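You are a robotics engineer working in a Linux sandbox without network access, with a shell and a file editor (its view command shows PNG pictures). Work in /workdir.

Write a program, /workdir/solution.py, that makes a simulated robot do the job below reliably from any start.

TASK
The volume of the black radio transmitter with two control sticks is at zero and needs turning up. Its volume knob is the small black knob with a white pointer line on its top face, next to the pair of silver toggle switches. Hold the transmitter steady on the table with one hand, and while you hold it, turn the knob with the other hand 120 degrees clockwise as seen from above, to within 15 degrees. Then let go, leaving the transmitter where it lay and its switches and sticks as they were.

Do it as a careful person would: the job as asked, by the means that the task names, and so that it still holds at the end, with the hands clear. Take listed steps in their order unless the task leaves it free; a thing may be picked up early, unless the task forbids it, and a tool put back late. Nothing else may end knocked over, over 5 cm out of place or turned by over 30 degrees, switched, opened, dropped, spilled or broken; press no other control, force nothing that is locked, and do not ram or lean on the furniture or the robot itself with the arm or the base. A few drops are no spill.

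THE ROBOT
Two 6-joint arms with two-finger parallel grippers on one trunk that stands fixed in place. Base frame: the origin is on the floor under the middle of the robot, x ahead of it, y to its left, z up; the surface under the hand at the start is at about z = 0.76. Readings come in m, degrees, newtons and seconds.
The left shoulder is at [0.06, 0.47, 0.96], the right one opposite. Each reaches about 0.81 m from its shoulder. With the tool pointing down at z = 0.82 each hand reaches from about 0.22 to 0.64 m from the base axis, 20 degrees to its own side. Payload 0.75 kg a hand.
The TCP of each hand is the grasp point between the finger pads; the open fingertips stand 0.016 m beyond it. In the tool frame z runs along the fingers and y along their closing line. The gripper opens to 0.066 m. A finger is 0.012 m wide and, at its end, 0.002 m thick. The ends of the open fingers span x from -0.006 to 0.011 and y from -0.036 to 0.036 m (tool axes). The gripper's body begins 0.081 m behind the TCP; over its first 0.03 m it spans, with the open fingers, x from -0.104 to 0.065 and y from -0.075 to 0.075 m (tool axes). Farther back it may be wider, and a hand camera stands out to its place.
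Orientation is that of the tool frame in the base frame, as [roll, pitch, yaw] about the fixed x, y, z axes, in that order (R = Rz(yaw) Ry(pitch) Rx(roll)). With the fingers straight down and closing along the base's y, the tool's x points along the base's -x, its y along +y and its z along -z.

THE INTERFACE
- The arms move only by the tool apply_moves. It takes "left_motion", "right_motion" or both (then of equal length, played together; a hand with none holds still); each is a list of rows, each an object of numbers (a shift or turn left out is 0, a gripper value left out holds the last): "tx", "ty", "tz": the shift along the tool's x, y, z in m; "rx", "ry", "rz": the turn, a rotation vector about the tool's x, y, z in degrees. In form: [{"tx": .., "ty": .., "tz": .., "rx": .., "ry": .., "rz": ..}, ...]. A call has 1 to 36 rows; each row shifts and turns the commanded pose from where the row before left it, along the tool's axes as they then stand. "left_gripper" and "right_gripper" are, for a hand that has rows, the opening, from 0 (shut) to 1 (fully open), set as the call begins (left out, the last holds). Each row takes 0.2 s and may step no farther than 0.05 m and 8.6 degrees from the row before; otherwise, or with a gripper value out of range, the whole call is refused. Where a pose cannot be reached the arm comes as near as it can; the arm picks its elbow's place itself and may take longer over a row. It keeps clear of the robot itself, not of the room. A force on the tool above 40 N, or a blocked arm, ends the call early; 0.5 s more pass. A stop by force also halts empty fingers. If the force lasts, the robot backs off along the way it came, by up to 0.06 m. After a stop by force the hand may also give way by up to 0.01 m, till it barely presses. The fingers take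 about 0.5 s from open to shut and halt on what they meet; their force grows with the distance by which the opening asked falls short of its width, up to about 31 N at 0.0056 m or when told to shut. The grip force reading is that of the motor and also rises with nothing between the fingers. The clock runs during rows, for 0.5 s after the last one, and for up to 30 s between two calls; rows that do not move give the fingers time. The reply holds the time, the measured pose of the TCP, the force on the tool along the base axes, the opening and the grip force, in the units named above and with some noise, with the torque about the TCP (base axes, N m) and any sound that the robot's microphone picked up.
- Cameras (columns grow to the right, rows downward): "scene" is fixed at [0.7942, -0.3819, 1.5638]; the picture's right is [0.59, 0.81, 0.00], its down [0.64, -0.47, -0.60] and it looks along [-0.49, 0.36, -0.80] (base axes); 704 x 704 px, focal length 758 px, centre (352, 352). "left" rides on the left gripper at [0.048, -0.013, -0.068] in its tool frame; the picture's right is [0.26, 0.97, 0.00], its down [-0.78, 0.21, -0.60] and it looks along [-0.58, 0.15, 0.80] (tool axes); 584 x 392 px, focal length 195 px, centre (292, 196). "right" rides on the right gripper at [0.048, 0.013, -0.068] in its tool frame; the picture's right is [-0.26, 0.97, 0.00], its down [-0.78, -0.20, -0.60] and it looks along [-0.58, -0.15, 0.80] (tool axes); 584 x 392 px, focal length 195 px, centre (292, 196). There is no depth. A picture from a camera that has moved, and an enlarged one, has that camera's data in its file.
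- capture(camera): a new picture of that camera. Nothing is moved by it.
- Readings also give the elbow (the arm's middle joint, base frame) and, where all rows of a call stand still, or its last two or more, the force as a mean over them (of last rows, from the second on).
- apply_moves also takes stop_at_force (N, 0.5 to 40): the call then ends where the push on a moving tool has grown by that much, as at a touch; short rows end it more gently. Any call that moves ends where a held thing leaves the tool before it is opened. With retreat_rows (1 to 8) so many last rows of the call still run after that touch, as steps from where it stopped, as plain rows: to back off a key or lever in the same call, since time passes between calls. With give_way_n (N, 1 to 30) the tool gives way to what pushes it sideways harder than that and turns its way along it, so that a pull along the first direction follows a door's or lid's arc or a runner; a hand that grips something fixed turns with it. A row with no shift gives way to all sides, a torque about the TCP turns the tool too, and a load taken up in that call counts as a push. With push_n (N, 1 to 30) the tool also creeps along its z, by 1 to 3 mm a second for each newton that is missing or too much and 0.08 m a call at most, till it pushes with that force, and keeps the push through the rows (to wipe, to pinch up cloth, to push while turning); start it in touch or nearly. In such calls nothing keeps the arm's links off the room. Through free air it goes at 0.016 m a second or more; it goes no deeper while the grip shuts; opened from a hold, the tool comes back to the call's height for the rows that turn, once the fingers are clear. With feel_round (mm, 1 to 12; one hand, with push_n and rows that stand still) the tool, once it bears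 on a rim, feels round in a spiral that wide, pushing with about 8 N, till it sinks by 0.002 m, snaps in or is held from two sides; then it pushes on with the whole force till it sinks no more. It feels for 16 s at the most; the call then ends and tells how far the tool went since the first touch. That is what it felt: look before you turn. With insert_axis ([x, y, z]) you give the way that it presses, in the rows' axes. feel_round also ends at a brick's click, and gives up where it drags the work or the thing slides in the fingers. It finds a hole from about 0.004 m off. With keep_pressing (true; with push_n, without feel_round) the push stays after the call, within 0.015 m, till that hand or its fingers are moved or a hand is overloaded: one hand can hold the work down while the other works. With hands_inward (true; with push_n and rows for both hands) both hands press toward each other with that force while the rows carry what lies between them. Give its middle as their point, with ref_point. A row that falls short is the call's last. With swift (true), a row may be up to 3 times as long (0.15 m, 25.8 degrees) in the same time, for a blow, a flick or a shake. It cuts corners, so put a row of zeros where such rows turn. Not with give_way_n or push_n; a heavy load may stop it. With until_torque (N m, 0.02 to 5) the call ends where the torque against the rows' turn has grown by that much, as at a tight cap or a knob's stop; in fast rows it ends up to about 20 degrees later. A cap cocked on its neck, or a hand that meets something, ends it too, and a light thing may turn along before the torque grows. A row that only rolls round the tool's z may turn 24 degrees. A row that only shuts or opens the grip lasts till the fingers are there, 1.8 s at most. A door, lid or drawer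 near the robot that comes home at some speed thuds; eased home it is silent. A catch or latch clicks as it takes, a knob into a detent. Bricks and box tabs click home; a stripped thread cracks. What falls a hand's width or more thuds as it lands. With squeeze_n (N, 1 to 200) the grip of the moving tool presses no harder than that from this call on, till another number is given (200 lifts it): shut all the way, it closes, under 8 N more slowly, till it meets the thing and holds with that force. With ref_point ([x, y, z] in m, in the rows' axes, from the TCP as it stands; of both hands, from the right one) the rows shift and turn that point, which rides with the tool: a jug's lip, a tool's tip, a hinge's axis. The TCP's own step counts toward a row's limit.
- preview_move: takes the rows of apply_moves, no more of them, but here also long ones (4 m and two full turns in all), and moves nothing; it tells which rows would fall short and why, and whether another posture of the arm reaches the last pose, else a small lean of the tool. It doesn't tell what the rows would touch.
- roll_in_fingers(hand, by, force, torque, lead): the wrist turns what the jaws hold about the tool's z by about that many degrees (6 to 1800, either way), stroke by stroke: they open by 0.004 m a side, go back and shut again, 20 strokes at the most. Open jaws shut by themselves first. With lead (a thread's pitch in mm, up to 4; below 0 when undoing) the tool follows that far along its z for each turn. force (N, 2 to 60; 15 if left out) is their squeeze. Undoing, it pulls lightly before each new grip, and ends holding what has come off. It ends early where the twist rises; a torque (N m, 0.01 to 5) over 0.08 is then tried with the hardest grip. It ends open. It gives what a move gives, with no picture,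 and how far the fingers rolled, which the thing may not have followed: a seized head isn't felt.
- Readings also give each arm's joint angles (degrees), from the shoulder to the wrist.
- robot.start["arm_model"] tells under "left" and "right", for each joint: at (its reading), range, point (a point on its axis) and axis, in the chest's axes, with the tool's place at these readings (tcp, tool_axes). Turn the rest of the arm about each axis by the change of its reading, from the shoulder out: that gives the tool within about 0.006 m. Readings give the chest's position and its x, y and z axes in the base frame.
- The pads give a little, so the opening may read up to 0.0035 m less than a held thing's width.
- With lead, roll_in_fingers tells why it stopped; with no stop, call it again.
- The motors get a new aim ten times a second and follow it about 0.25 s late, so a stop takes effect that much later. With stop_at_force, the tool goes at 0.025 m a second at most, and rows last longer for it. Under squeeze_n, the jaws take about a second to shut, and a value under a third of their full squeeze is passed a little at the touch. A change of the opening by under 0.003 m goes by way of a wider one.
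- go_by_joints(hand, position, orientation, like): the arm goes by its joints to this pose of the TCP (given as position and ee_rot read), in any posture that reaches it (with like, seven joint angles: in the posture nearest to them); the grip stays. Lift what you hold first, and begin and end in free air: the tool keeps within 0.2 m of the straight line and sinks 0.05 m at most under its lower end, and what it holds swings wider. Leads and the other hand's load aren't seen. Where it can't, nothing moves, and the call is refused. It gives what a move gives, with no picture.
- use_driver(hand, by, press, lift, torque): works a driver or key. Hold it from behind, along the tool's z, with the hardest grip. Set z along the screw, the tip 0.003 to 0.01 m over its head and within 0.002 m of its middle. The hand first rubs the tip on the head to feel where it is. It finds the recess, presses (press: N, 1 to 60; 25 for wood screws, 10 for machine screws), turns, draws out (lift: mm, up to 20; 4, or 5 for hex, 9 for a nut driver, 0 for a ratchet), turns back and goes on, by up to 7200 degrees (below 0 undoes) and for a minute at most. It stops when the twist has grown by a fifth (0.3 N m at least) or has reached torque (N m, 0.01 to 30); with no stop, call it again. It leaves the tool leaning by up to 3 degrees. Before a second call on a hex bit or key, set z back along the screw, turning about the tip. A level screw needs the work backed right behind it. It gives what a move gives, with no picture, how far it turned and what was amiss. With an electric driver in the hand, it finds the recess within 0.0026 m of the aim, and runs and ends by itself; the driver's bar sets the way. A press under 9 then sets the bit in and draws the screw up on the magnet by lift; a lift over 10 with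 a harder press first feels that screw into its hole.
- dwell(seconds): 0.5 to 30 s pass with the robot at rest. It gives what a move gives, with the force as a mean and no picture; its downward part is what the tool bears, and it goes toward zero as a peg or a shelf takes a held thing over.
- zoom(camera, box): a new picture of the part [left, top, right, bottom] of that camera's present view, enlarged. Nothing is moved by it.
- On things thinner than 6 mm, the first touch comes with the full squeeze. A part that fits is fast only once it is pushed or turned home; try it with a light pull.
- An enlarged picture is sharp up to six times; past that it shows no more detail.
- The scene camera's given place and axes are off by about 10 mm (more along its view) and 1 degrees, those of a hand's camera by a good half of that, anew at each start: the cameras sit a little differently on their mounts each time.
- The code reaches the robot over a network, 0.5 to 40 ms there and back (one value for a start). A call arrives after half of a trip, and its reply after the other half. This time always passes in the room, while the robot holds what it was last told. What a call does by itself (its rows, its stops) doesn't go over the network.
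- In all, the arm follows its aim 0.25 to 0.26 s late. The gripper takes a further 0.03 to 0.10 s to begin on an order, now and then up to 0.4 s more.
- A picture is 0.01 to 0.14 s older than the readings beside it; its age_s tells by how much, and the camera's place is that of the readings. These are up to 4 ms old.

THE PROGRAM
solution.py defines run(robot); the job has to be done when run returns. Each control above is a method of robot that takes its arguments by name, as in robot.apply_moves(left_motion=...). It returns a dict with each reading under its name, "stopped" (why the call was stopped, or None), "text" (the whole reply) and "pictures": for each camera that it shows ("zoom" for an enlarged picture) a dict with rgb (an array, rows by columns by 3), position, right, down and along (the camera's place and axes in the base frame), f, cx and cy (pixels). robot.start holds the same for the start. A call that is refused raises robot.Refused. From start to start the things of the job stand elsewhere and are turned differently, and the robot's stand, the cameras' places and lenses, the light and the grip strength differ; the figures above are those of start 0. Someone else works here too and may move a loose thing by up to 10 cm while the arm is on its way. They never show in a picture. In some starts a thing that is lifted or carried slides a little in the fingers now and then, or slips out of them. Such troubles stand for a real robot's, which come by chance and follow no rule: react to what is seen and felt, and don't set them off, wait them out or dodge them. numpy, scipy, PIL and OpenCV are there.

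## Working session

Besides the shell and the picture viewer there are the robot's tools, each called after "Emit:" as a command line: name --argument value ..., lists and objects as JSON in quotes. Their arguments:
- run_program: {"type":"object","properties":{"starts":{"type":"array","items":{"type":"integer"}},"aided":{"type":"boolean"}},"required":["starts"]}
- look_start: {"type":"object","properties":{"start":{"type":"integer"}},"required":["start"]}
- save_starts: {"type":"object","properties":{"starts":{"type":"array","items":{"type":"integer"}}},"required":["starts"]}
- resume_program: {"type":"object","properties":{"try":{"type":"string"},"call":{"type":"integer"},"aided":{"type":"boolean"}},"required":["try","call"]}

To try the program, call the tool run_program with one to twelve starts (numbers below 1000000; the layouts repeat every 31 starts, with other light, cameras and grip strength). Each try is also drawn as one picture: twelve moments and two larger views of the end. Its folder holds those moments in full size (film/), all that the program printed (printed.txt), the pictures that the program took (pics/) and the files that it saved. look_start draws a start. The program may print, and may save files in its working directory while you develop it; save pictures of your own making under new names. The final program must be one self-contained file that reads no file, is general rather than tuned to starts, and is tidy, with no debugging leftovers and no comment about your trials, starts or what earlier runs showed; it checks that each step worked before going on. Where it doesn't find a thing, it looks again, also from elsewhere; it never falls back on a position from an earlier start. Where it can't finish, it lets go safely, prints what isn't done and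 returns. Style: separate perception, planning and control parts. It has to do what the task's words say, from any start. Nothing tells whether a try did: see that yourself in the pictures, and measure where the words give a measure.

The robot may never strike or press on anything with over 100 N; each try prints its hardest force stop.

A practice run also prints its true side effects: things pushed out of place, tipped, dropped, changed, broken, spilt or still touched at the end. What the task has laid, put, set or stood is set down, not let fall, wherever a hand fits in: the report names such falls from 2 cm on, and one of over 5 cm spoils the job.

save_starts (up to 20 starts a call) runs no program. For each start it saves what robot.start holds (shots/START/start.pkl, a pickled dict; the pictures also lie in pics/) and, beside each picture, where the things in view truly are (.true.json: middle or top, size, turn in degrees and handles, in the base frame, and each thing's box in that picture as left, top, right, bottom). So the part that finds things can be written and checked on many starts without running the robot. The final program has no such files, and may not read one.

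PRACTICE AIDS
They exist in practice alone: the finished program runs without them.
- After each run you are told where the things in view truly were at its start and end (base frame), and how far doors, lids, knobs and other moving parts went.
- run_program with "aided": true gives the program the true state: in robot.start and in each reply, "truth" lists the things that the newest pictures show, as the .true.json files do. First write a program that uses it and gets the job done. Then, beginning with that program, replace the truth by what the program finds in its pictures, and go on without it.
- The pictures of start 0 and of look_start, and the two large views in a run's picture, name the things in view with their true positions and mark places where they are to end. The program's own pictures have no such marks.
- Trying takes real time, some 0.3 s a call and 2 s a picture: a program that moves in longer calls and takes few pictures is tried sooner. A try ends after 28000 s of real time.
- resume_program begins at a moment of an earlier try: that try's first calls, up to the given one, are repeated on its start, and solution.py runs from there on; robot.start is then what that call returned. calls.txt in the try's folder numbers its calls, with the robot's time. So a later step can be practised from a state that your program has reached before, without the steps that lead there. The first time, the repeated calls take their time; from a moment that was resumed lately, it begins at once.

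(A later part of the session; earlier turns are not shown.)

```bash
cd /workdir && cat src/c_percept.py src/d_find.py
```

```text
# --------------------------------------------------------------------------
# Perception
# --------------------------------------------------------------------------

class View:
    """A picture with its pinhole camera; `pose` is the camera's stated place."""

    def __init__(self, picture):
        self.rgb = np.asarray(picture["rgb"])
        self.shade = np.log(self.rgb.astype(np.float32).mean(axis=2) + 12)
        self.size = np.array(self.shade.shape[::-1])
        self.focal = picture["f"]
        self.centre = np.array([picture["cx"], picture["cy"]]) - 0.5
        axes = np.column_stack([picture[name] for name in ("right", "down", "along")])
        self.pose = frame(Rotation.from_matrix(axes).as_matrix(), 1000 * np.asarray(picture["position"]))
        self.usable = np.ones(self.shade.shape, np.uint8)

    def pixels(self, pose, points):
        """Where points fall whose frame has this pose before the camera."""
        seen = apply(pose, points)
        return self.focal * seen[..., :2] / np.maximum(seen[..., 2:], 1.0) + self.centre

    def sample(self, image, pixels, border=cv2.BORDER_REPLICATE):
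        pixels = np.clip(pixels, -1e4, 1e4).astype(np.float32)
        flat = pixels.reshape(len(pixels), -1, 2)
        values = cv2.remap(image, flat, None, cv2.INTER_LINEAR, borderMode=border)
        return values.reshape(pixels.shape[:-1] + image.shape[2:])

    def shows(self, pixels):
        return self.sample(self.usable, pixels, cv2.BORDER_CONSTANT) > 0

    def hide_hull(self, pose, points):
        cv2.fillConvexPoly(self.usable, cv2.convexHull(np.int32(self.pixels(pose, points))), 0)

    def hide_balls(self, pose, solid):
        seen = placed_balls(pose, solid)
        for centre, (depth, radius) in zip(self.pixels(pose, solid[:, :3]), seen[:, 2:]):
            if depth > 2 * radius:
                cv2.circle(self.usable, tuple(np.int32(centre)), int(self.focal * (radius + 6) / depth), 0, -1)

    def edge_frames(self, pose, edges):
        """Each edge point's pixel, its direction, its bright side and the pixels in a millimetre."""
        pixels = self.pixels(pose, edges.points)
        along = unit(self.pixels(pose, edges.points + 0.1 * edges.tangents) - pixels)
        scale = self.focal / np.maximum(apply(pose, edges.points)[:, 2], 1.0)
        return pixels, along, along[:, ::-1] * (1, -1), scale


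Fit = namedtuple("Fit", "pose matched visible spread")


def search_shift(view, poses, edges, shifts, blur):
    """Among these poses, each moved by these shifts, the one whose edges match best."""
    sigma = max(0.7, blur * np.median(view.edge_frames(poses[0], edges)[3]))
    slope = np.dstack(np.gradient(cv2.GaussianBlur(view.shade, (0, 0), sigma))[::-1]) * sigma
    slope *= view.usable[..., None] / (np.linalg.norm(slope, axis=2, keepdims=True) + 0.04)
    best = []
    for pose in poses:
        bright = view.edge_frames(pose, edges)[2]
        pixels = view.pixels(pose, shifts[:, None] + edges.points)
        scores = (view.sample(slope.astype(np.float32), pixels, cv2.BORDER_CONSTANT) * bright).sum(axis=(1, 2))
        best.append((scores.max(), pose @ shift(shifts[scores.argmax()])))
    return max(best, key=lambda entry: entry[0])[1]


def measure_edges(view, pose, edges, reach, contrast):
    """How far each edge truly lies to its bright side, and whether it was found and is in view."""
    pixels, along, bright, scale = view.edge_frames(pose, edges)
    step, sigma = 0.1, max(0.25, 0.7 / np.median(scale))
    offsets = np.arange(-reach - 3 * sigma, reach + 3 * sigma, step)
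    across = offsets[:, None, None] * bright[:, None, None] + np.c_[[-0.3, 0, 0.3]] * along[:, None, None]
    probes = pixels[:, None, None] + scale[:, None, None, None] * across
    visible = view.shows(probes[:, [0, -1], 1]).all(axis=1)
    profile = view.sample(view.shade, probes).mean(axis=2)
    rise = ndimage.gaussian_filter1d(profile, sigma / step, axis=1, order=1) * 2.5 * sigma / step
    left, middle, right = rise[:, :-2], rise[:, 1:-1], rise[:, 2:]
    offsets = offsets[1:-1]
    peaks = (middle >= left) & (middle > right) & (middle > contrast) & (abs(offsets) < reach)
    merit = peaks * np.sqrt(abs(middle)) * np.exp(-0.5 * (offsets / reach) ** 2)
    pick = np.arange(len(merit)), merit.argmax(axis=1)
    bend = np.minimum(left[pick] - 2 * middle[pick] + right[pick], -1e-9)
    distance = offsets[pick[1]] + step * np.clip(0.5 * (left[pick] - right[pick]) / bend, -1, 1)
    return distance, visible & peaks[pick], visible


def fit_edges(view, pose, edges, pivot, slack, reaches, contrast=0.06):
    """Refine a pose by its edges.  `slack` is how many degrees and mm it may well be off at `pivot`."""
    weight = np.diag(np.repeat(np.asarray(slack, float), 3) ** -2)
    moved = np.zeros(6)

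    def placed(x):
        return pose @ shift(x[3:]) @ turn(x[:3], pivot)

    for reach in reaches:
        distance, found, visible = measure_edges(view, placed(moved), edges, reach, contrast)
        pixels, _, bright, scale = view.edge_frames(placed(moved), edges)
        slopes = np.column_stack([
            ((view.pixels(placed(moved + 0.01 * e), edges.points) - pixels) * bright).sum(axis=1) / scale / 0.01
            for e in np.eye(6)])
        noise, change = max(reach / 4, 0.3 / np.median(scale)), np.zeros(6)
        for _ in range(8):
            misfit = distance - slopes @ change
            trust = found / (noise ** 2 + misfit ** 2) / 2
            information = slopes.T @ (trust[:, None] * slopes) + weight
            change = np.linalg.solve(information, slopes.T @ (trust * distance) - weight @ moved)
        moved += change
    matched = found & (abs(misfit) < 2 * noise)
    return Fit(placed(moved), matched, visible, np.sqrt(np.trace(inv(information)[3:, 3:])))


def face_sketch(cell, half):
    """The face's shades and its outline, drawn on a square of 2 * half millimetres."""
    def fill(image, corners, value):
        cv2.fillPoly(image, [np.int32(np.round(np.asarray(corners) + half))], value)

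    shades = np.zeros((2 * half + 1, 2 * half + 1), np.float32)
    outline = shades.copy()
    fill(outline, FACE, 1)
    fill(shades, rectangle(*BEZEL), -0.15)
    fill(shades, rectangle(*SCREEN), 0.3)
    fill(shades, PLATE, 1.1)
    for at in GIMBALS:
        fill(shades, ring(at, 24, 24), -0.3)
        fill(shades, ring(at, 21, 24), 0.45)
    for at in NUTS:
        fill(shades, ring(at, 3.5, 6), 0.8)
    for at in BUTTONS:
        fill(shades, rectangle(-5.5, 5.5, -4.4, 4.4) + at, 0.8)
    return cv2.GaussianBlur(shades, (0, 0), 0.6 * cell), outline


def shell_sketch(sight, cell, half):
    """The dark shell on a light table, as seen along `sight`, and the part of the drawing that counts."""
    shell = np.zeros((2 * half + 1, 2 * half + 1), np.float32)
    for *centre, radius in SHELL_BALLS:
        at = (centre - sight * centre[2] / sight[2])[:2] + half
        cv2.ellipse(shell, (tuple(at), (2 * radius / -sight[2], 2 * radius), heading(sight)), 1, -1)
    return -cv2.GaussianBlur(shell, (0, 0), cell), cv2.dilate(shell, np.ones((41, 41)))


def likeness(shade, shown, sketch, mask):
    """The correlation of a sketch with a partly shown picture, at every shift."""
    n, a, aa, b, bb, ab = (cv2.matchTemplate(image, kernel * mask, cv2.TM_CCORR) for image, kernel in (
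        (shown, 1), (shade * shown, 1), (shade ** 2 * shown, 1),
        (shown, sketch), (shown, sketch ** 2), (shade * shown, sketch)))
    n = np.maximum(n, 1)
    variances = np.maximum(aa - a * a / n, 0.01 * n) * np.maximum(bb - b * b / n, 0.01 * n)
    return (ab - a * b / n) / np.sqrt(variances) * np.sqrt(n / mask.sum())


def face_candidates(view, camera, area, height, count):
    """Poses within `area` (x and y limits) of a level plane that look most like the transmitter."""
    cell, half = 3, 135
    columns, rows = (np.arange(low - half, high + half, cell / 2) for low, high in area)
    plane = np.dstack([*np.meshgrid(columns, rows), np.full((len(rows), len(columns)), height)])
    pixels = view.pixels(inv(camera), plane)
    shown = view.shows(pixels)[::2, ::2].astype(np.float32)
    shade = cv2.GaussianBlur(view.sample(view.shade, pixels) - view.shade.mean(), (0, 0), 1.0)[::2, ::2]
    sight = unit(np.r_[np.mean(area, axis=1), height] - camera[:3, 3])
    scores, yaws, face = [], np.arange(0, 360, 6), face_sketch(cell, half)
    for yaw in yaws:
        spin = cv2.getRotationMatrix2D((half, half), -float(yaw), 1)
        shell = shell_sketch(sight @ turn(Z * yaw)[:3, :3], cell, half)
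        scores.append(sum(
            likeness(shade, shown, *(cv2.warpAffine(image, spin, image.shape)[::cell, ::cell] for image in sketch))
            for sketch in (face, shell)))
    scores = np.array(scores)
    best, best_yaw = scores.max(axis=0), yaws[scores.argmax(axis=0)]
    peaks = np.argwhere(best == ndimage.maximum_filter(best, 9))
    peaks = sorted(peaks, key=lambda at: -best[tuple(at)])[:count]
    return [shift((area[0][0] + cell * i, area[1][0] + cell * j, height)) @ turn(Z * best_yaw[j, i])
            for j, i in peaks if best[j, i] > 0.4]


def fit_transmitter(view, pose, leeway, with_handles=False):
    """The transmitter's pose before the camera, from one off by up to `leeway` millimetres; or None."""
    edges = joined([FACE_EDGES, handle_edges(inv(pose)[:3, 3])]) if with_handles else FACE_EDGES
    in_view = edges.points[view.shows(view.pixels(pose, edges.points))]
    if len(in_view) < 60:
        return None
    pivot = in_view.mean(axis=0)
    if leeway > 3:
        steps = np.arange(-leeway, leeway + 1, 1.5)
        sight = unit(inv(pose)[:3, 3] - pivot)
        starts = [pose @ shift(sight * nearer) @ turn(Z * yaw, pivot)
                  for yaw in (-5, -2.5, 0, 2.5, 5) for nearer in np.linspace(-leeway, leeway, 5)]
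        pose = search_shift(view, starts, Edges(*(part[::2] for part in edges)), grid(steps, steps, [0]), 1.2)
    if with_handles:
        fit = fit_edges(view, pose, edges, pivot, (1, 4), (5, 4, 3, 2.5))
    else:
        fit = fit_edges(view, pose, edges, pivot, (4, 10), (4, 3, 2, 1.2, 0.8, 0.6))
    DBG("fit", fit.matched.sum(), fit.visible.sum(), round(fit.spread, 2), view=view, pose=fit.pose, edges=edges, fit=fit)
    return fit.pose if fit.matched.sum() >= max(50, 0.55 * fit.visible.sum()) else None


def fit_fingers(view, pose, gap):
    """The tool's pose before its own camera, from the outline of the fingers; or None."""
    edges, steps = finger_edges(gap), np.arange(-18, 19, 1.5)
    pose = search_shift(view, [pose], edges, grid(steps, steps, steps), 1.0)
    fit = fit_edges(view, pose, edges, Z * TIP_Z, (0.5, 5), (3, 2, 1, 0.6), contrast=0.3)
    DBG("fingers", fit.matched.sum(), fit.visible.sum(), round(fit.spread, 2), view=view, pose=fit.pose, edges=edges, fit=fit)
    return fit.pose if fit.matched.reshape(2, -1).mean(axis=1).min() > 0.8 else None


def read_pointer(view, pose):
    """The heading of the knob's white line on the transmitter's face, or None."""
    steps = np.arange(-5.5, 5.5, 0.08)
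    offsets = np.dstack([*np.meshgrid(steps, steps), np.zeros((len(steps), len(steps)))])
    shade = view.sample(view.shade, view.pixels(pose, KNOB_TOP + offsets))
    on_knob = np.linalg.norm(offsets, axis=2) < KNOB_RADIUS + 0.2
    dark, bright = np.percentile(shade[on_knob], (40, 98))
    blobs, _ = ndimage.label(on_knob & (shade > 0.4 * dark + 0.6 * bright))
    if bright - dark < 0.4:
        return None
    line = offsets[blobs == np.bincount(blobs[blobs > 0]).argmax()][:, :2]
    variances, axes = np.linalg.eigh(np.cov(line.T))
    (width, length), (aside, outward) = np.sqrt(12 * variances), line.mean(axis=0) @ axes
    DBG("pointer", np.round([width, length, aside, outward, bright - dark], 2), image=shade)
    sound = width < 1.7 and 3 < length < 5.5 and abs(aside) < 1 and abs(outward) > 1.2
    return heading(axes[:, 1] * outward) if sound else None
```

```bash
cd /workdir && cat src/f_plan.py
```

```text
# --------------------------------------------------------------------------
# Planning
# --------------------------------------------------------------------------

REAL_JOINTS = [0, 1, 3, 4, 5, 6]        # of the seven that the robot reports
ELBOW, WRIST_BEND, ROLL = 2, 4, 5
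LEAST_ELBOW = 30.0                      # the arm is all but straight here
PLINTH_FRONT, PLINTH_TOP = 220.0, 875.0     # the plate that carries the arms
POINTING_DOWN = frame(np.diag([1.0, -1.0, -1.0]))

KNOB_GAP = 15.5                         # the fingers' opening on their way round the knob
STROKE_SPAN = 32.0
HOVER = 22.0                            # how far above its grip the turning hand lines up
STANDOFF = 50.0                         # the same for the holding hand


class Arm:
    """The kinematics of one arm, as its motors read."""

    def __init__(self, start, name):
        model = start["arm_model"][name]
        chest = frame(np.transpose(start["chest axes"]), 1000 * np.array(start["chest position"]))
        self.name = name
        self.home = np.array(model["at"])[REAL_JOINTS]
        self.low, self.high = np.array(model["range"])[REAL_JOINTS].T
        self.points = apply(chest, 1000 * np.array(model["point"])[REAL_JOINTS])
        self.axes = unit(np.array(model["axis"])[REAL_JOINTS] @ chest[:3, :3].T)
        rotation = Rotation.from_matrix(np.transpose(model["tool_axes"])).as_matrix()
        self.tool = chest @ frame(rotation, 1000 * np.array(model["tcp"]))
        self.shoulder = self.points[1]
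        self.wrist_in_tool = apply(inv(self.tool), self.points[4])
        straightest = np.where(np.arange(6) == ELBOW, LEAST_ELBOW, self.home)
        self.reach = np.linalg.norm(self.chain(straightest)[1][4] - self.shoulder)

    def chain(self, joints):
        """The tool's pose, and each joint's point and axis."""
        motion, points, axes = np.eye(4), [], []
        for point, axis, angle in zip(self.points, self.axes, joints - self.home):
            points.append(apply(motion, point))
            axes.append(motion[:3, :3] @ axis)
            motion = motion @ turn(axis * angle, point)
        return motion @ self.tool, np.array(points), np.array(axes)

    def pose(self, joints):
        return self.chain(joints)[0]

    def reaches(self, pose):
        return np.linalg.norm(apply(pose, self.wrist_in_tool) - self.shoulder) <= self.reach

    def solve(self, pose, seed=None):
        """The joints for a pose, nearest to `seed`, or None.  The roll is not held to its range."""
        joints = np.array(self.home if seed is None else seed, float)
        for _ in range(40):
            tool, points, axes = self.chain(joints)
            error = np.r_[np.degrees(pose[:3, 3] - tool[:3, 3]), 200 * rotvec_of(pose @ inv(tool))]
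            if abs(error).max() < 0.5:
                inside = (joints >= self.low) & (joints <= self.high)
                return joints if inside[:ROLL].all() else None
            slopes = np.vstack([np.cross(axes, tool[:3, 3] - points).T, 200 * axes.T])
            step = np.linalg.solve(slopes.T @ slopes + np.eye(6), slopes.T @ error)
            joints += step / max(1.0, abs(step).max() / 25)
            joints[ELBOW] = max(joints[ELBOW], 14.0)
        return None

    def posture(self, pose):
        """The joints for a pose, with room to spare at every joint's ends, or None."""
        joints = self.solve(pose) if self.reaches(pose) else None
        if joints is None:
            return None
        joints[ROLL] = wrap(joints[ROLL])
        roomy = (joints > self.low + 6) & (joints < self.high - 6)
        return joints if roomy.all() and joints[WRIST_BEND] > 15 else None

    def within_reach(self, pose):
        """The pose, moved level toward the shoulder if it is too far away."""
        offset = apply(pose, self.wrist_in_tool) - self.shoulder
        excess = np.hypot(*offset[:2]) - np.sqrt((self.reach - 10) ** 2 - offset[2] ** 2)
        return shift(-max(excess, 0) * unit(offset * (1, 1, 0))) @ pose

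    def body(self, joints, gap):
        tool, points, _ = self.chain(joints)
        links = [np.linspace(points[a], points[b], 7) for a, b in ((1, 2), (2, 4))]
        return np.vstack([placed_balls(tool, hand_balls(gap)), balls(links, 36)])

    def swept(self, route, gap):
        """The arm's body all along a route of postures."""
        return np.vstack([self.body(joints, gap) for a, b in zip(route, route[1:]) for joints in np.linspace(a, b, 5)])


def leaning(toward, degrees):
    """The turn that tips an upright hand's wrist toward a direction."""
    return turn(unit(np.cross(Z, toward)) * degrees)


def lean_of(grip):
    return angle_between(grip[:3, 2], -Z)


def misses_plinth(solid):
    return ((solid[:, 0] - solid[:, 3] > PLINTH_FRONT) | (solid[:, 2] - solid[:, 3] > PLINTH_TOP)).all()


def lookout(arm, target, swing=0.0):
    """A high pose on the arm's own side from which its camera sees the target."""
    side = np.sign(arm.shoulder[1])
    place = np.maximum(target + (-50, 240 * side, 220), (300, -np.inf, -np.inf))
    return arm.within_reach(shift(place) @ leaning(side * Y, 25) @ turn(Z * (180 + swing)) @ POINTING_DOWN)


def way_down(arm, pose, height):
    """The postures on the way to a pose: `height` above it, and in it; or None."""
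    low = arm.posture(pose)
    high = None if low is None else arm.solve(arm.within_reach(shift(Z * height) @ pose), low)
    return None if high is None or abs(high[ROLL]) > arm.high[ROLL] - 2 else [high, low]


def knob_grip(lean, tool_heading):
    """The tool's pose on the knob, in the transmitter's frame."""
    tip_height = 3.3 + 2 * np.hypot(*lean[:2, 2])
    return (shift((*KNOB_TOP[:2], tip_height)) @ lean @ turn(Z * tool_heading)
            @ POINTING_DOWN @ shift((-1.5, 0, -TIP_Z)))


def knob_lean(arm, face):
    """The least lean of the hand that brings the knob within the arm's reach, or None."""
    toward = apply(inv(face), arm.shoulder) - KNOB_TOP
    for degrees in np.arange(0, 32.1, 0.5):
        lean = leaning(toward, degrees)
        grip = face @ knob_grip(lean, heading(toward))
        if arm.reaches(grip) and arm.reaches(grip @ shift(-Z * HOVER)):
            return lean
    return None


# The turning hand rolls within STROKE_SPAN about the heading `middle`.
Stroke = namedtuple("Stroke", "lean middle route cost")


def stroke_route(arm, face, lean, middle):
    """The postures on the way to the knob and at both ends of a stroke, or None."""
    first, last = (face @ knob_grip(lean, middle + end * STROKE_SPAN / 2) for end in (1, -1))
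    route, ends = way_down(arm, first @ shift(-Z * HOVER), 80), [arm.posture(first), arm.posture(last)]
    fits = route and all(joints is not None and abs(joints[ROLL] - route[0][ROLL]) < 90 for joints in ends)
    return route + ends if fits else None


def stroke_options(arm, face):
    """For the camera on either side of the knob, the best stroke that keeps off the switches."""
    lean = knob_lean(arm, face)
    if lean is None:
        return
    headings, fingers = np.arange(-89, 271, 4), fingertip_balls(KNOB_GAP)
    grips = [knob_grip(lean, tool_heading) for tool_heading in headings]
    rooms = np.array([clearance(placed_balls(grip, fingers), BY_THE_KNOB_BALLS) for grip in grips])
    askew = np.degrees([grip[2, 1] for grip in grips])
    costs = np.where(rooms > 2, lean_of(grips[0]) + askew ** 2 / 8 + 8 * np.maximum(4.5 - rooms, 0), np.inf)
    costs = ndimage.maximum_filter1d(costs, round(STROKE_SPAN / 4) + 1, mode="wrap")
    for side, poorer_view in ((headings < 90, 0), (headings > 90, 6)):
        for cost, middle in sorted(zip(costs[side], headings[side])):
            route = stroke_route(arm, face, lean, middle) if cost < np.inf else None
            if route:
                yield Stroke(lean, middle, route, cost + poorer_view)
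                break


# The holding hand comes in `gap` wide and ends with `width` between its fingers.
Hold = namedtuple("Hold", "grip gap width cost")


def pinches():
    """Grips across either handle."""
    for handle, at, pitch, bank, flip in product(HANDLES, (2, 3, 4), range(-60, 61, 10), range(-30, 31, 10), (0, 180)):
        along, width = handle[at - 1, :3] - handle[at + 1, :3], 2 * handle[at, 3]
        grip = (shift(handle[at, :3]) @ turn(Z * heading(along)) @ turn(X * bank) @ turn(Y * pitch)
                @ turn(Z * flip) @ POINTING_DOWN @ shift((-3, 0, 6 - TIP_Z)))
        yield Hold(grip, width + 18, width, lean_of(grip) / 5 + abs(bank) / 5)


def presses(shoulder):
    """Shut fingertips set on a bare spot of the shell."""
    for spot, lean, swerve, roll in product(BARE_SPOTS, range(5, 56, 5), (0, -20, 20), range(0, 360, 30)):
        toward = apply(turn(Z * swerve), shoulder - spot)
        grip = shift(spot) @ leaning(toward, lean) @ turn(Z * roll) @ POINTING_DOWN @ shift((-3.5, 0, -TIP_Z))
        tips = apply(grip, np.vstack([finger_corners(side, 0, 0) for side in (-1, 1)]))
        yield Hold(shift(spot - tips[tips[:, 2].argmin()]) @ grip, 0.0, 0.0, 30 + lean / 3)


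def room_round(hand, hold):
    """How far the holding hand keeps off the table, the shell and the controls."""
    off_table = (hand[:, 2] - hand[:, 3]).min() + FACE_HEIGHT
    off_shell = clearance(hand if hold.width else hand[hand[:, 3] > 1], SHELL_BALLS)
    return min(off_table + 2, off_shell + 3, clearance(hand, CONTROL_BALLS) - 3)


def hold_route(arm, face, hold):
    """The postures on the way into a hold, or None."""
    last = arm.posture(face @ hold.grip)
    route = None if last is None else way_down(arm, face @ hold.grip @ shift(-Z * STANDOFF), 100)
    return route + [last] if route and abs(route[1] - last).max() < 40 else None


Plan = namedtuple("Plan", "turner holder stroke hold hold_route cost")


def plans_with(stroke, turner, holder, face, postures, limit):
    """Ever better plans that use this stroke and cost less than `limit`."""
    waiting = turner.body(postures[turner.name], FULL_GAP)
    turning = turner.swept([postures[turner.name], *stroke.route], KNOB_GAP)
    for hold in sorted([*pinches(), *presses(apply(inv(face), holder.shoulder))], key=lambda hold: hold.cost):
        if stroke.cost + hold.cost >= limit or not holder.reaches(face @ hold.grip):
            continue
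        hand = placed_balls(hold.grip, hand_balls(hold.gap))
        room, hand = room_round(hand, hold), placed_balls(face, hand)
        apart = clearance(turning, hand)
        cost = stroke.cost + hold.cost + 2 * max(0, 11 - room) + max(0, 50 - apart) / 2
        if room < 5 or apart < 15 or cost >= limit or not misses_plinth(hand):
            continue
        route = hold_route(holder, face, hold)
        if (route and clearance(turning, holder.body(route[-1], hold.gap)) > 15
                and clearance(waiting, holder.swept([postures[holder.name], *route], hold.gap)) > 25):
            limit = cost
            yield Plan(turner.name, holder.name, stroke, hold, route, cost)


def plan_job(arms, face, postures):
    """Which hand turns and which holds, and how, starting from these postures."""
    choices = [(stroke, *pair) for pair in (arms, arms[::-1]) for stroke in stroke_options(pair[0], face)]
    plans = []
    for stroke, turner, holder in sorted(choices, key=lambda choice: choice[0].cost):
        limit = plans[-1].cost if plans else np.inf
        if stroke.cost < limit:
            plans += plans_with(stroke, turner, holder, face, postures, limit)
    if not plans:
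        raise Trouble("the hands cannot reach both the knob and a place to hold the transmitter")
    return plans[-1]
```

```bash
cd /workdir && cat src/g_control.py src/z_debug.py
```

```text
# --------------------------------------------------------------------------
# Control
# --------------------------------------------------------------------------

TURN = 120.0
TURN_TOLERANCE = 3.0
KNOB_SQUEEZE, HANDLE_SQUEEZE = 14.0, 18.0       # newtons
BEAR_DOWN = 5.0                         # the holding hand aims this far below where it rests
JOINT_LAG = np.array([0.17, 1.0, 0.45, 0.1, 0.25, 0.45])    # friction leaves each joint this far behind
TABLE_AREA = ((200, 750), (-350, 400))
MOST_ROWS = 36


def row_between(start, end):
    step = inv(start) @ end
    return dict(zip(("tx", "ty", "tz", "rx", "ry", "rz"), map(float, np.r_[step[:3, 3] / 1000, rotvec_of(step)])))


class Link:
    """The robot and its newest readings."""

    def __init__(self, robot):
        self.robot, self.start, self.readings = robot, robot.start, robot.start

    def act(self, control, **arguments):
        self.readings = getattr(self.robot, control)(**arguments)
        return self.readings

    def view(self, camera):
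        return View(self.robot.capture(camera=camera)["pictures"][camera])

    def close_view(self, camera, pixels):
        """The part of a camera's picture round these pixels, enlarged."""
        size = View(self.start["pictures"][camera]).size
        low, high = (np.clip(end, 0, size) for end in (pixels.min(axis=0), pixels.max(axis=0)))
        half = size / 2 * np.clip(((high - low) / size).max(), 1 / 6, 0.98)
        centre = np.clip((low + high) / 2, half + 1, size - half - 1)
        box = [round(float(edge)) for edge in np.r_[centre - half, centre + half]]
        return View(self.robot.zoom(camera=camera, box=box)["pictures"]["zoom"])


class Hand:
    """Moves one arm and its fingers, making up for the friction in its joints."""

    def __init__(self, link, name):
        self.link, self.name, self.arm = link, name, Arm(link.start, name)
        self.aim = self.joints
        self.lag = 0.85 * JOINT_LAG
        self.way_back = []

    def reading(self, key):
        return self.link.readings[f"{self.name}_{key}"]

    @property
    def pose(self):
        rotation = Rotation.from_euler("xyz", self.reading("ee_rot"), degrees=True).as_matrix()
        return frame(rotation, 1000 * np.array(self.reading("position")))

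    @property
    def joints(self):
        rounded = np.array(self.reading("joint angles"))[REAL_JOINTS]
        exact = self.arm.solve(self.pose, rounded)
        return rounded if exact is None else exact

    @property
    def gap(self):
        return 1000 * self.reading("finger_gap")

    def send(self, rows, **options):
        for at in range(0, len(rows), MOST_ROWS):
            reply = self.link.act("apply_moves", **{f"{self.name}_motion": rows[at:at + MOST_ROWS]}, **options)
            self.check(reply)

    def check(self, reply):
        if reply["stopped"] or "out of reach" in reply["text"]:
            self.aim = self.joints
            raise Trouble(f"the {self.name} hand was held up ({reply['stopped'] or 'out of reach'})")

    def follow(self, path):
        """Go through these postures, one a row.  Each joint's aim leads it by its lag until it is there."""
        steps = np.diff([self.joints, *path], axis=0)
        leads = self.lag * np.sign(steps) * (abs(steps.sum(axis=0)) > 0.06 * self.lag)
        aims = [self.aim, *(path + leads), path[-1] + leads[-1], path[-1] + leads[-1], path[-1]]
        poses = [self.arm.pose(joints) for joints in aims]
        self.send([row_between(a, b) for a, b in zip(poses, poses[1:])])
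        self.aim = path[-1]
        DBG(self.name, "moved", steps.sum(axis=0), "short", (self.aim - self.joints) * np.sign(leads[-1]), "lag", self.lag,
            "err", self.pose[:3, 3] - poses[-1][:3, 3], "F", self.reading("force"), "t", self.link.readings["time"])
        return np.sign(leads[-1]) * (abs(steps.sum(axis=0)) > 0.3 * self.lag)

    def travel(self, joints):
        """A long move through free air."""
        poses = [self.arm.pose(between) for between in np.linspace(self.joints, joints, 11)]
        steps = [inv(a) @ b for a, b in zip(poses, poses[1:])]
        rows = 10 * max(max(np.linalg.norm(step[:3, 3]) / 25, np.linalg.norm(rotvec_of(step)) / 6) for step in steps)
        self.follow(np.linspace(self.joints, joints, int(rows) + 2)[1:])

    def travel_anew(self, joints):
        """A long move by the robot's own joint control, after which its aim is known exactly."""
        pose = self.arm.pose(joints)
        angles = Rotation.from_matrix(pose[:3, :3]).as_euler("xyz", degrees=True)
        self.check(self.link.act("go_by_joints", hand=self.name, position=(pose[:3, 3] / 1000).tolist(),
                                 orientation=angles.tolist(), like=np.insert(joints, ELBOW, 0).tolist()))
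        self.aim = joints

    def glide(self, pose, free=True):
        """A short straight move.  One that touches nothing also teaches the joints' lag."""
        start, path = self.pose, [self.joints]
        step = inv(start) @ pose
        rows = 1 + int(max(np.linalg.norm(step[:3, 3]) / 7, np.linalg.norm(rotvec_of(step)) / 5))
        for part in np.linspace(0, 1, rows + 1)[1:]:
            path.append(self.arm.solve(start @ shift(part * step[:3, 3]) @ turn(part * rotvec_of(step)), path[-1]))
            if path[-1] is None:
                raise Trouble(f"the {self.name} hand cannot reach far enough")
        directions = self.follow(np.array(path[1:]))
        if free:
            shortfall = directions * (self.aim - self.joints)
            self.lag = np.clip(self.lag + 0.6 * shortfall, 0.3 * JOINT_LAG, 2 * JOINT_LAG)

    def settle(self, pose):
        for _ in range(3):
            self.glide(pose)
            if np.linalg.norm(self.pose[:3, 3] - pose[:3, 3]) < 0.5:
                break

    def open(self, gap):
        self.send([{}] * 3, **{f"{self.name}_gripper": gap / FULL_GAP})
        if abs(self.gap - gap) > 1:
            self.send([{}] * 4)
        if abs(self.gap - gap) > 2.5:
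            raise Trouble(f"the {self.name} hand's fingers did not go to their opening")

    def shut(self, newtons):
        self.send([{}] * 5, **{f"{self.name}_gripper": 0.0}, squeeze_n=newtons)
        for _ in range(4):
            before = self.gap
            self.send([{}])
            DBG("shut", before, self.gap, self.reading("grasp_force"))
            if abs(self.gap - before) < 0.3:
                break


class Eye:
    """A hand's camera.  It keeps the transmitter's place in the terms of that hand's readings."""

    def __init__(self, hand):
        self.hand, self.link, self.name = hand, hand.link, hand.name
        self.wide = View(self.link.start["pictures"][self.name])
        self.stated_mount = inv(self.wide.pose) @ hand.pose
        self.mount = None               # the tool's true pose before the camera
        self.backdrop = None
        self.droop = np.eye(3)          # the turn from the tool as it reads to the tool as it is
        self.face = None

    def true_tool(self, reading):
        return frame(self.droop @ reading[:3, :3], reading[:3, 3])

    def camera(self, reading):
        return self.true_tool(reading) @ inv(self.mount)

    def reading_at(self, grip):
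        """What the motors read when the tool has this pose in the transmitter's frame."""
        tool = self.face @ grip
        return frame(self.droop.T @ tool[:3, :3], tool[:3, 3])

    def calibrate(self):
        """Find the fingers in the picture.  Pictures add up, so that they stand out of any dark backdrop."""
        spread = finger_edges(FULL_GAP).points[:, None] + grid(*[(-8, 8)] * 3)
        view = self.link.close_view(self.name, self.wide.pixels(self.stated_mount, spread.reshape(-1, 3)))
        view.shade = self.backdrop = view.shade if self.backdrop is None else np.maximum(view.shade, self.backdrop)
        self.mount = fit_fingers(view, self.stated_mount, self.hand.gap)

    def masked(self, view, others):
        for side in (-1, 1):
            view.hide_hull(self.mount, finger_hull(side, self.hand.gap))
        view.hide_balls(inv(self.camera(view.pose @ self.stated_mount)), others)
        return view

    def look(self, others, leeway, about=FACE_EDGES.points, with_handles=False):
        """Look for the transmitter near its last place.  Gives the view and its pose before the camera, or None."""
        expected = inv(self.camera(self.hand.pose)) @ self.face
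        spread = about[:, None] + grid(*[(-leeway, leeway)] * 2, [0])
        view = self.masked(self.link.close_view(self.name, self.wide.pixels(expected, spread.reshape(-1, 3))), others)
        reading = view.pose @ self.stated_mount
        seen = fit_transmitter(view, inv(self.camera(reading)) @ self.face, leeway, with_handles)
        if seen is None:
            return None
        normal = (reading @ inv(self.mount) @ seen)[:3, 2]
        self.droop = leaning(-normal, angle_between(normal, Z))[:3, :3]
        before, self.face = self.face, self.camera(reading) @ seen
        DBG(self.name, "face", self.face[:3, 3], round(heading(self.face[:3, 0]), 1), "change", self.face[:3, 3] - before[:3, 3],
            "droop", rotvec_of(self.droop), "tool", (inv(seen) @ self.mount)[:3, 3])
        return view, seen

    def search(self, others, area):
        """Look for the transmitter anywhere in an area of the table."""
        view = self.masked(self.link.view(self.name), others)
        camera = self.camera(view.pose @ self.stated_mount)
        for self.face in face_candidates(view, camera, area, TABLE_HEIGHT + FACE_HEIGHT, count=2):
            if self.look(others, leeway=12):
                return True
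        return False


def spot_from_scene(link):
    """Roughly where the scene camera sees the transmitter, or None."""
    view = link.view("scene")
    for candidate in face_candidates(view, view.pose, TABLE_AREA, TABLE_HEIGHT + FACE_HEIGHT, count=3):
        if fit_transmitter(view, inv(view.pose) @ candidate, leeway=9) is not None:
            return candidate[:3, 3]
    return None


class Job:
    """The steps of the job, in their order."""

    def __init__(self, robot):
        self.link = Link(robot)
        self.hands = {name: Hand(self.link, name) for name in ("left", "right")}
        self.eyes = {name: Eye(hand) for name, hand in self.hands.items()}
        self.plan = None
        self.zero = None                # the pointer's heading before any turn
        self.turned = 0.0

    def other_arm(self, name):
        other = self.hands["left" if name == "right" else "right"]
        return other.arm.body(other.joints, round(other.gap))

    def survey(self):
        """Bring both hands to their lookouts and find the transmitter with each one's camera."""
        for eye in self.eyes.values():
            eye.hand.open(FULL_GAP)
            if eye.mount is None:
                eye.calibrate()
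        spot = spot_from_scene(self.link)
        area = TABLE_AREA if spot is None else [(at - 140, at + 140) for at in spot[:2]]
        target = np.array([450, 50, TABLE_HEIGHT + FACE_HEIGHT]) if spot is None else spot
        for hand in sorted(self.hands.values(), key=lambda hand: abs(hand.pose[1, 3] - target[1])):
            self.go_to_lookout(hand, target, 0)
        for name, eye in self.eyes.items():
            for swing in (0, 35, -35, 70):
                if swing:
                    self.go_to_lookout(eye.hand, target, swing)
                if eye.mount is None:
                    eye.calibrate()
                if eye.mount is not None and eye.search(self.other_arm(name), area):
                    break
                area = TABLE_AREA if eye.mount is not None else area
            else:
                raise Trouble(f"the {name} hand's camera does not find the transmitter")

    @staticmethod
    def go_to_lookout(hand, target, swing):
        joints = hand.arm.posture(lookout(hand.arm, target, swing))
        if joints is None:
            raise Trouble(f"the {hand.name} hand cannot reach its lookout")
        hand.travel_anew(joints)

    def make_plan(self):
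        face = self.eyes["left"].face.copy()
        face[:3, 3] = np.mean([eye.face[:3, 3] for eye in self.eyes.values()], axis=0)
        postures = {name: hand.aim for name, hand in self.hands.items()}
        self.plan = plan_job([hand.arm for hand in self.hands.values()], face, postures)
        DBG("PLAN", self.plan.turner, "lean", lean_of(knob_grip(self.plan.stroke.lean, 0)), self.plan.stroke.middle, "hold", self.plan.hold.grip[:3, 3],
            lean_of(self.plan.hold.grip), self.plan.hold.width)

    def look(self, name, **how):
        sighting = self.eyes[name].look(self.other_arm(name), **how)
        if sighting is None:
            raise Trouble(f"the {name} hand's camera does not see the transmitter where it was")
        return sighting

    def take_hold(self):
        name, hold = self.plan.holder, self.plan.hold
        hand, eye = self.hands[name], self.eyes[name]
        hand.open(hold.gap)
        for joints in self.plan.hold_route[:2]:
            hand.way_back.append(hand.aim)
            hand.travel(joints)
        nearby = np.vstack([FACE_EDGES.points, *(handle[:, :3] for handle in HANDLES)])
        self.look(name, leeway=18, about=nearby, with_handles=True)
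        hand.glide(eye.reading_at(hold.grip @ shift(-Z * 35)))
        self.look(name, leeway=6, about=nearby, with_handles=True)
        hand.settle(eye.reading_at(shift(Z * (0 if hold.width else 3)) @ hold.grip))
        if hold.width:
            hand.shut(HANDLE_SQUEEZE)
        self.bear_down()

    def is_held(self):
        hand, width = self.hands[self.plan.holder], self.plan.hold.width
        DBG("held?", hand.pose[:3, 3] - hand.arm.pose(hand.aim)[:3, 3], hand.gap, hand.reading("force"))
        if abs(hand.gap - width) > 9:
            raise Trouble("the handle is not between the fingers")
        return hand.pose[2, 3] - hand.arm.pose(hand.aim)[2, 3] > 0.6 * BEAR_DOWN

    def bear_down(self):
        """Lower the holding hand's aim until the hand stays above it, resting on the transmitter."""
        hand = self.hands[self.plan.holder]
        for _ in range(4):
            hand.glide(shift(-Z * BEAR_DOWN) @ hand.pose, free=False)
            self.link.act("dwell", seconds=1)
            if self.is_held():
                return
        raise Trouble("the holding hand does not come to rest on the transmitter")

    def look_at_knob(self, leeway=3):
        """The tool's pose in the transmitter's frame.  Also reads how far the knob has gone."""
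        name = self.plan.turner
        about = KNOB_TOP + grid((-28, 60), (-45, 12), [-8])
        view, seen = self.look(name, leeway=leeway, about=about)
        pointer = read_pointer(view, seen)
        if pointer is not None:
            self.zero = pointer if self.zero is None else self.zero
            self.turned = wrap(self.zero - pointer - TURN) + TURN
        DBG("POINTER", pointer, self.turned)
        return inv(seen) @ self.eyes[name].mount, pointer is not None

    def line_up(self, grip, tolerance):
        """Steer the turning hand to a pose by its camera."""
        hand, eye = self.hands[self.plan.turner], self.eyes[self.plan.turner]
        for _ in range(5):
            hand.settle(eye.reading_at(grip))
            tool, pointer_read = self.look_at_knob()
            tips = [apply(pose, Z * TIP_Z) for pose in (tool, grip)]
            DBG("line up", tips[0] - tips[1], rotvec_of(inv(grip) @ tool))
            if pointer_read and np.linalg.norm(tips[0] - tips[1]) < tolerance:
                return
        raise Trouble("the turning hand does not line up with the knob")

    def reach_knob(self):
        hand, stroke = self.hands[self.plan.turner], self.plan.stroke
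        hand.open(KNOB_GAP)
        hand.way_back.append(hand.aim)
        hand.travel(stroke.route[0])
        self.look(hand.name, leeway=21)
        hand.way_back.append(hand.aim)
        grip = knob_grip(stroke.lean, stroke.middle)
        self.line_up(grip @ shift(-Z * HOVER), tolerance=2)
        self.line_up(grip @ shift(-Z * 8), tolerance=1)

    def turn_knob(self):
        hand, eye, stroke = self.hands[self.plan.turner], self.eyes[self.plan.turner], self.plan.stroke
        for _ in range(10):
            left_over = TURN - self.turned
            if abs(left_over) < TURN_TOLERANCE:
                return
            roll = np.clip(left_over / np.ceil(abs(left_over) / STROKE_SPAN - 0.1), -STROKE_SPAN, STROKE_SPAN)
            first, last = (knob_grip(stroke.lean, stroke.middle + end * roll / 2) for end in (1, -1))
            self.line_up(first, tolerance=0.9)
            if not self.is_held():
                self.bear_down()
            hand.shut(KNOB_SQUEEZE)
            if not 5 < hand.gap < 13:
                raise Trouble("the knob is not between the fingers")
            hand.glide(eye.reading_at(last), free=False)
            hand.open(KNOB_GAP)
            self.look_at_knob()
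        raise Trouble("the knob does not follow the fingers")

    def withdraw(self, name, gap, distance):
        """Open a hand, draw it straight back and take it out the way it came."""
        hand = self.hands[name]
        if hand.way_back:
            hand.glide(hand.pose, free=False)
            hand.open(gap)
            hand.glide(hand.pose @ shift(-Z * distance), free=False)
        while hand.way_back:
            hand.travel(hand.way_back.pop())

    def let_go(self):
        if self.plan:
            self.withdraw(self.plan.turner, KNOB_GAP, HOVER)
            self.withdraw(self.plan.holder, self.plan.hold.gap, 35)


def run(robot):
    job = Job(robot)
    for _ in range(1):
        try:
            job.survey()
            job.make_plan()
            job.take_hold()
            job.reach_knob()
            job.turn_knob()
        except (Trouble, robot.Refused) as trouble:
            print("TROUBLE", trouble)
        job.let_go()
    print(f"turned {job.turned:.1f}")


_N = [0]
def DBG(*args, view=None, pose=None, edges=None, fit=None, image=None):
    np.set_printoptions(precision=2, suppress=True, linewidth=250)
    _N[0] += 1
    if view is not None:
        im = (255 * (view.rgb / 255.) ** .6).astype(np.uint8)
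        im[view.usable == 0] //= np.array([1, 2, 2], np.uint8)
        im = cv2.resize(im, None, fx=2, fy=2)
        for p, m, v in zip(view.pixels(pose, edges.points), fit.matched, fit.visible):
            if v: cv2.circle(im, tuple(np.int32(np.round(2 * p + .5))), 2, (0, 255, 0) if m else (255, 0, 0), -1)
        cv2.imwrite(f"d{_N[0]:03d}_{args[0]}.jpg", im[..., ::-1])
    if image is not None:
        cv2.imwrite(f"d{_N[0]:03d}_{args[0]}.jpg", cv2.normalize(image, None, 0, 255, cv2.NORM_MINMAX)[::-1].astype(np.uint8))
    with open("debug.txt", "a") as f:
        print(_N[0], *args, file=f)
```

```bash
cd /workdir && cat exp2.py && cat t_sag3.py && python t_sag3.py 2>&1 | head -120; ls runs
```

```text
def run(robot):
    import pickle
    link = Link(robot); log = []
    hands = {n: Hand(link, n) for n in ("left", "right")}
    target = np.array([450, 0, 811.5])
    for h in hands.values():
        log.append((h.name, "start", h.aim, dict(link.readings, pictures=None)))
        h.lag = 1e-9 * h.lag
        Job.go_to_lookout(h, target, 0)
    for h in hands.values():
        s = np.sign(h.arm.shoulder[1])
        def note(tag): log.append((h.name, tag, h.aim, dict(link.readings, pictures=None)))
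        home = h.aim
        for p, yaw, lean in (((380, 250, 900), 180, 0), ((450, 60, 900), 120, 0), ((450, 60, 880), 120, 0), ((450, 60, 900), 90, 0), ((480, 30, 900), 200, 15), ((420, -80, 900), 250, 40), ((420, -80, 920), 250, 40), ((400, 120, 900), 180, 0)):
            p = np.array(p) * (1, s, 1)
            j = h.arm.posture(shift(p) @ leaning(h.arm.shoulder - p, lean) @ turn(Z * yaw * s) @ POINTING_DOWN)
            if j is None: print("skip", p); continue
            h.travel(j); note("moved")
            for t in (1, 3, 6, 20):
                link.act("dwell", seconds=t); note("dwell")
        h.travel(home)
    pickle.dump(log, open("log.pkl", "wb"))
from dev import *
exec(''.join(open(f'src/{f}.py').read() for f in('a_head','b_model','f_plan')))
def est(a,r,h):
    q=np.array(r[h+'_joint angles'])[REAL_JOINTS]; T,pts,ax=a.chain(q); S=np.radians(np.cross(ax,T[:3,3]-pts)).T
    return q+S.T@np.linalg.solve(S@S.T+10*np.eye(3),1000*np.array(r[h+'_position'])-T[:3,3])
if __name__=='__main__':
  D=[]
  for run,st in(('010_start12',12),('010_start3',3)):
    s=pickle.load(open(f'shots/{st}/start.pkl','rb')); L=pickle.load(open(f'runs/{run}/log.pkl','rb'))
    for hh in('left','right'):
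        col=[]
        for h,tag,aim,r in L:
            if h!=hh or tag=='start': continue
            a=Arm(s,h); q=est(a,r,h); T,pts,ax=a.chain(q)
            F=np.array(r.get(h+'_mean force',r[h+'_force'])); M=np.array(r[h+'_moment'])
            tau=np.cross(ax,(T[:3,3]-pts)/1000)@F+ax@M
            col.append((q-aim,tau,F,q))
        D.append(col)
  for k in range(40):
    print(' | '.join(' '.join('%5.2f'%x for x in c[k][0][[1,2,4]])+' t'+' '.join('%5.1f'%x for x in c[k][1][[1,2,4]]) for c in D),'' if k%5 else D[0][k][3].round())
 0.04  0.02  0.19 t -2.2  -2.0  -0.1 | -0.14  0.03  0.04 t -2.6  -2.6  -0.3 | -0.25  0.18  0.08 t -2.3  -2.6  -0.4 |  0.05  0.21  0.11 t -2.0  -2.0  -0.1 [ 34.  13. 105.   0.  62.  34.]
 0.04  0.09  0.17 t -2.0  -1.8  -0.0 | -0.12  0.11  0.02 t -2.4  -2.3  -0.2 | -0.21  0.22  0.09 t -2.2  -2.4  -0.4 |  0.05  0.28  0.09 t -1.9  -1.7   0.0 
 0.11  0.18  0.17 t -1.7  -1.2   0.2 | -0.10  0.26 -0.06 t -2.0  -1.5   0.1 | -0.16  0.35  0.07 t -1.9  -1.7  -0.1 |  0.07  0.36  0.07 t -1.6  -1.1   0.2 
 0.19  0.27  0.08 t -1.2  -0.4   0.4 | -0.01  0.37 -0.05 t -1.4  -0.7   0.3 | -0.06  0.49 -0.01 t -1.3  -0.7   0.2 |  0.14  0.47 -0.01 t -1.0  -0.2   0.5 
 0.37  0.33  0.03 t -0.6   0.3   0.5 |  0.26  0.37 -0.04 t -0.7   0.4   0.5 |  0.13  0.57 -0.01 t -0.7   0.1   0.4 |  0.38  0.49 -0.11 t -0.7   0.2   0.5 
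 0.65  0.30  0.30 t  3.2   6.5   5.2 | -0.06  1.47 -0.62 t  4.1   8.0   6.2 |  0.87  0.18  0.07 t  4.1   7.7   6.0 |  0.83  0.06  0.24 t  2.0   4.4   3.8 [ 46.  50.  43.   0.  88. -13.]
 0.69  0.23  0.36 t  3.4   6.5   5.4 | -0.03  1.39 -0.61 t  3.8   7.6   5.9 |  0.89  0.10  0.08 t  4.0   7.5   5.9 |  0.85  0.07  0.23 t -0.2   1.0   1.3 
 0.72  0.28  0.29 t -0.5   0.8   1.3 |  0.02  1.27 -0.61 t  2.9   6.1   4.9 |  0.91 -0.05  0.12 t  3.0   6.0   4.8 |  0.90  0.04  0.23 t -0.2   1.0   1.3 
 0.83  0.26  0.27 t -0.4   0.8   1.2 |  0.15  1.07 -0.52 t  1.6   4.0   3.5 |  1.00 -0.13  0.14 t  0.9   2.6   2.3 |  0.94  0.06  0.13 t -0.2   0.9   1.1 
 1.03  0.29  0.20 t -0.2   0.7   0.9 |  0.45  0.94 -0.46 t  0.4   1.8   1.8 |  1.21 -0.19  0.18 t  0.2   1.1   1.2 |  1.11  0.08  0.16 t -0.1   0.6   0.8 
 0.57  0.04  0.31 t -3.1  -2.6  -0.8 |  0.11  0.18 -0.04 t -3.9  -3.2  -1.0 |  0.82 -0.10  0.10 t -3.9  -4.0  -2.0 |  1.08 -1.30  0.86 t -3.2  -2.5  -0.7 [ 47.  50.  46.  -0.  85. -13.]
 0.65  0.03  0.30 t -3.0  -2.4  -0.7 |  0.17  0.18 -0.02 t -3.6  -2.8  -0.8 |  0.82 -0.02  0.08 t -3.4  -3.5  -1.6 |  1.13 -1.29  0.84 t -2.9  -2.1  -0.4 
 0.70  0.13  0.28 t -2.4  -1.6  -0.2 |  0.29  0.28 -0.03 t -1.5   0.2   1.1 |  0.87  0.10 -0.02 t -2.4  -2.2  -0.9 |  1.23 -1.18  0.76 t -2.3  -1.4  -0.0 
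 0.79  0.24  0.20 t -1.5  -0.6   0.3 |  0.46  0.25 -0.05 t -0.4   1.5   1.9 |  0.97  0.17 -0.06 t -1.3  -0.6   0.2 |  1.33 -1.10  0.74 t -1.4  -0.3   0.6 
 1.00  0.37  0.12 t -0.5   0.3   0.7 |  0.71  0.26 -0.06 t -0.3   1.1   1.4 |  1.15  0.21 -0.10 t -0.4   0.3   0.5 |  1.56 -1.02  0.66 t -0.6   0.5   0.9 
 1.49  0.20  0.12 t  3.7   5.3   3.5 |  1.53  0.95 -0.19 t  3.3   3.7   2.1 |  1.69  0.78 -0.23 t  3.4   3.4   2.0 |  2.16 -0.15  0.27 t  2.5   2.7   1.4 [ 46.  51.  43.  -0.  88. -43.]
 1.47  0.18  0.10 t  3.4   4.8   3.1 |  1.51  0.94 -0.19 t  1.7   1.2   0.2 |  1.68  0.77 -0.22 t -0.9  -2.8  -2.4 |  2.17 -0.23  0.29 t  2.1   2.0   0.9 
 1.49 -0.01  0.20 t  2.4   3.5   2.3 |  1.51  0.73 -0.00 t  3.1   3.5   2.0 |  1.60  0.85 -0.26 t -0.7  -2.4  -2.1 |  2.12 -0.26  0.29 t  0.6  -0.1  -0.5 
 1.49 -0.11  0.20 t  1.5   2.1   1.4 |  1.46  0.54  0.08 t  2.4   2.7   1.5 |  1.51  0.89 -0.33 t -0.4  -1.9  -1.7 |  2.07 -0.29  0.33 t  0.5  -0.2  -0.6 
 1.53 -0.25  0.30 t  0.4   0.6   0.4 |  1.39  0.34  0.17 t  0.8   0.5   0.2 |  1.35  0.80 -0.34 t  0.2  -0.6  -0.8 |  1.93 -0.30  0.33 t  0.2  -0.4  -0.6 
 2.96  0.06  0.31 t -1.1  -5.7  -5.0 |  2.91  0.22  0.12 t -2.2  -7.8  -6.5 |  2.97 -0.09  0.23 t -1.6  -6.2  -5.3 |  2.94 -0.04  0.49 t  0.8  -2.6  -2.8 [46. 49. 50.  0. 69. 66.]
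 2.91  0.08  0.31 t -0.1  -4.1  -3.9 |  2.84  0.31  0.10 t -2.2  -7.6  -6.2 |  2.90 -0.01  0.20 t -1.1  -5.6  -4.9 |  2.85  0.03  0.46 t  0.0  -3.5  -3.3 
 2.77  0.13  0.27 t  0.0  -3.7  -3.6 |  2.71  0.44  0.04 t -1.3  -6.2  -5.3 |  2.78  0.12  0.14 t -0.9  -4.9  -4.3 |  2.73  0.03  0.47 t  0.2  -3.1  -3.0 
 2.61  0.16  0.28 t  0.3  -2.9  -3.0 |  2.44  0.63  0.02 t -0.5  -4.5  -4.1 |  2.60  0.13  0.14 t -0.1  -3.5  -3.4 |  2.55  0.05  0.38 t  0.4  -2.4  -2.4 
 2.16  0.18  0.22 t  0.4  -1.8  -2.0 |  1.95  0.73 -0.09 t  0.4  -2.3  -2.4 |  2.13  0.24  0.04 t  0.3  -2.0  -2.1 |  2.16  0.05  0.27 t  0.4  -1.6  -1.8 
 2.88  0.22  0.19 t  0.9  -4.7  -3.2 |  2.92  0.20  0.13 t  0.3  -5.7  -3.7 |  2.86 -0.11  0.47 t  0.4  -5.0  -3.3 |  2.82  0.19  0.18 t  0.6  -4.6  -3.1 [ 57.  44.  67.   0.  32. 127.]
 2.80  0.30  0.17 t  0.7  -4.6  -3.1 |  2.86  0.27  0.12 t  0.5  -5.2  -3.4 |  2.78 -0.02  0.45 t  0.8  -3.8  -2.7 |  2.79  0.21  0.20 t  0.6  -4.4  -2.9 
 2.68  0.39  0.17 t  1.2  -3.6  -2.6 |  2.70  0.40  0.13 t  1.0  -4.1  -2.9 |  2.67  0.06  0.44 t  1.0  -3.1  -2.3 |  2.65  0.32  0.12 t  0.9  -3.5  -2.5 
 2.48  0.49  0.07 t  1.4  -2.5  -1.9 |  2.51  0.49  0.02 t  1.6  -2.3  -1.8 |  2.45  0.18  0.36 t  1.4  -2.2  -1.7 |  2.49  0.41  0.10 t  1.4  -2.3  -1.8 
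 2.00  0.57 -0.04 t  1.5  -1.2  -1.1 |  2.02  0.53  0.05 t  1.6  -1.1  -1.1 |  2.08  0.16  0.34 t  1.3  -1.1  -1.1 |  2.00  0.54  0.02 t  1.3  -1.1  -1.0 
 2.89  0.93 -0.24 t  5.3   3.2   0.8 |  2.63  1.40 -0.35 t  4.0   0.9  -0.1 |  2.83  1.15 -0.44 t  5.7   4.4   1.5 |  2.82  0.82 -0.27 t  5.2   3.4   0.9 [ 57.  43.  66.   0.  35. 127.]
 2.82  0.88 -0.22 t  5.0   2.7   0.5 |  2.56  1.37 -0.35 t  3.4   0.2  -0.6 |  2.74  1.10 -0.41 t  5.3   3.8   1.2 |  2.77  0.78 -0.29 t  4.8   2.9   0.6 
 2.69  0.73 -0.14 t  4.2   1.8   0.1 |  2.46  1.27 -0.35 t  3.2   0.2  -0.6 |  2.65  0.84 -0.05 t  5.0   3.7   1.2 |  2.64  0.62 -0.18 t  4.2   2.0   0.2 
 2.49  0.60 -0.09 t  3.3   0.7  -0.4 |  2.25  1.20 -0.43 t  2.6  -0.4  -0.8 |  2.46  0.66 -0.04 t  3.6   1.7   0.3 |  2.44  0.53 -0.17 t  3.1   0.6  -0.4 
 2.03  0.48 -0.02 t  1.9  -0.4  -0.8 |  1.76  1.18 -0.45 t  1.7  -0.7  -0.9 |  2.07  0.46  0.06 t  1.9  -0.0  -0.5 |  1.99  0.40 -0.07 t  1.9  -0.3  -0.7 
 2.68 -0.22  0.04 t -0.1  -5.4  -4.4 |  2.52  0.04 -0.42 t -0.5  -6.4  -5.1 |  2.59 -0.15 -0.21 t -0.7  -6.0  -4.7 |  2.60  0.11 -0.49 t -0.4  -5.3  -4.3 [46. 33. 77.  0. 73. 46.]
 2.64 -0.19  0.10 t  0.0  -4.9  -4.1 |  2.45  0.14 -0.43 t -0.3  -5.8  -4.6 |  2.52 -0.05 -0.22 t -0.5  -5.6  -4.4 |  2.54  0.16 -0.48 t -0.2  -5.0  -4.0 
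 2.54 -0.07  0.12 t  0.3  -4.1  -3.5 |  2.33  0.21 -0.35 t  0.2  -4.6  -3.9 |  2.43  0.08 -0.20 t -0.0  -4.5  -3.7 |  2.45  0.25 -0.49 t  0.3  -4.0  -3.5 
 2.35  0.02  0.21 t  0.7  -2.8  -2.6 |  2.15  0.35 -0.32 t  0.7  -3.3  -3.0 |  2.22  0.23 -0.14 t  0.4  -3.1  -2.8 |  2.27  0.35 -0.39 t  0.7  -2.9  -2.7 
 1.89  0.15  0.21 t  0.8  -1.6  -1.7 |  1.74  0.41 -0.25 t  0.9  -1.7  -1.8 |  1.82  0.31 -0.05 t  0.8  -1.6  -1.6 |  1.85  0.43 -0.30 t  0.8  -1.5  -1.6 
003_start12
004_start12
005_start12
006_start8
007_start13
007_start15
007_start29
007_start3
008_start13
009_start12
010_start12
010_start3
```

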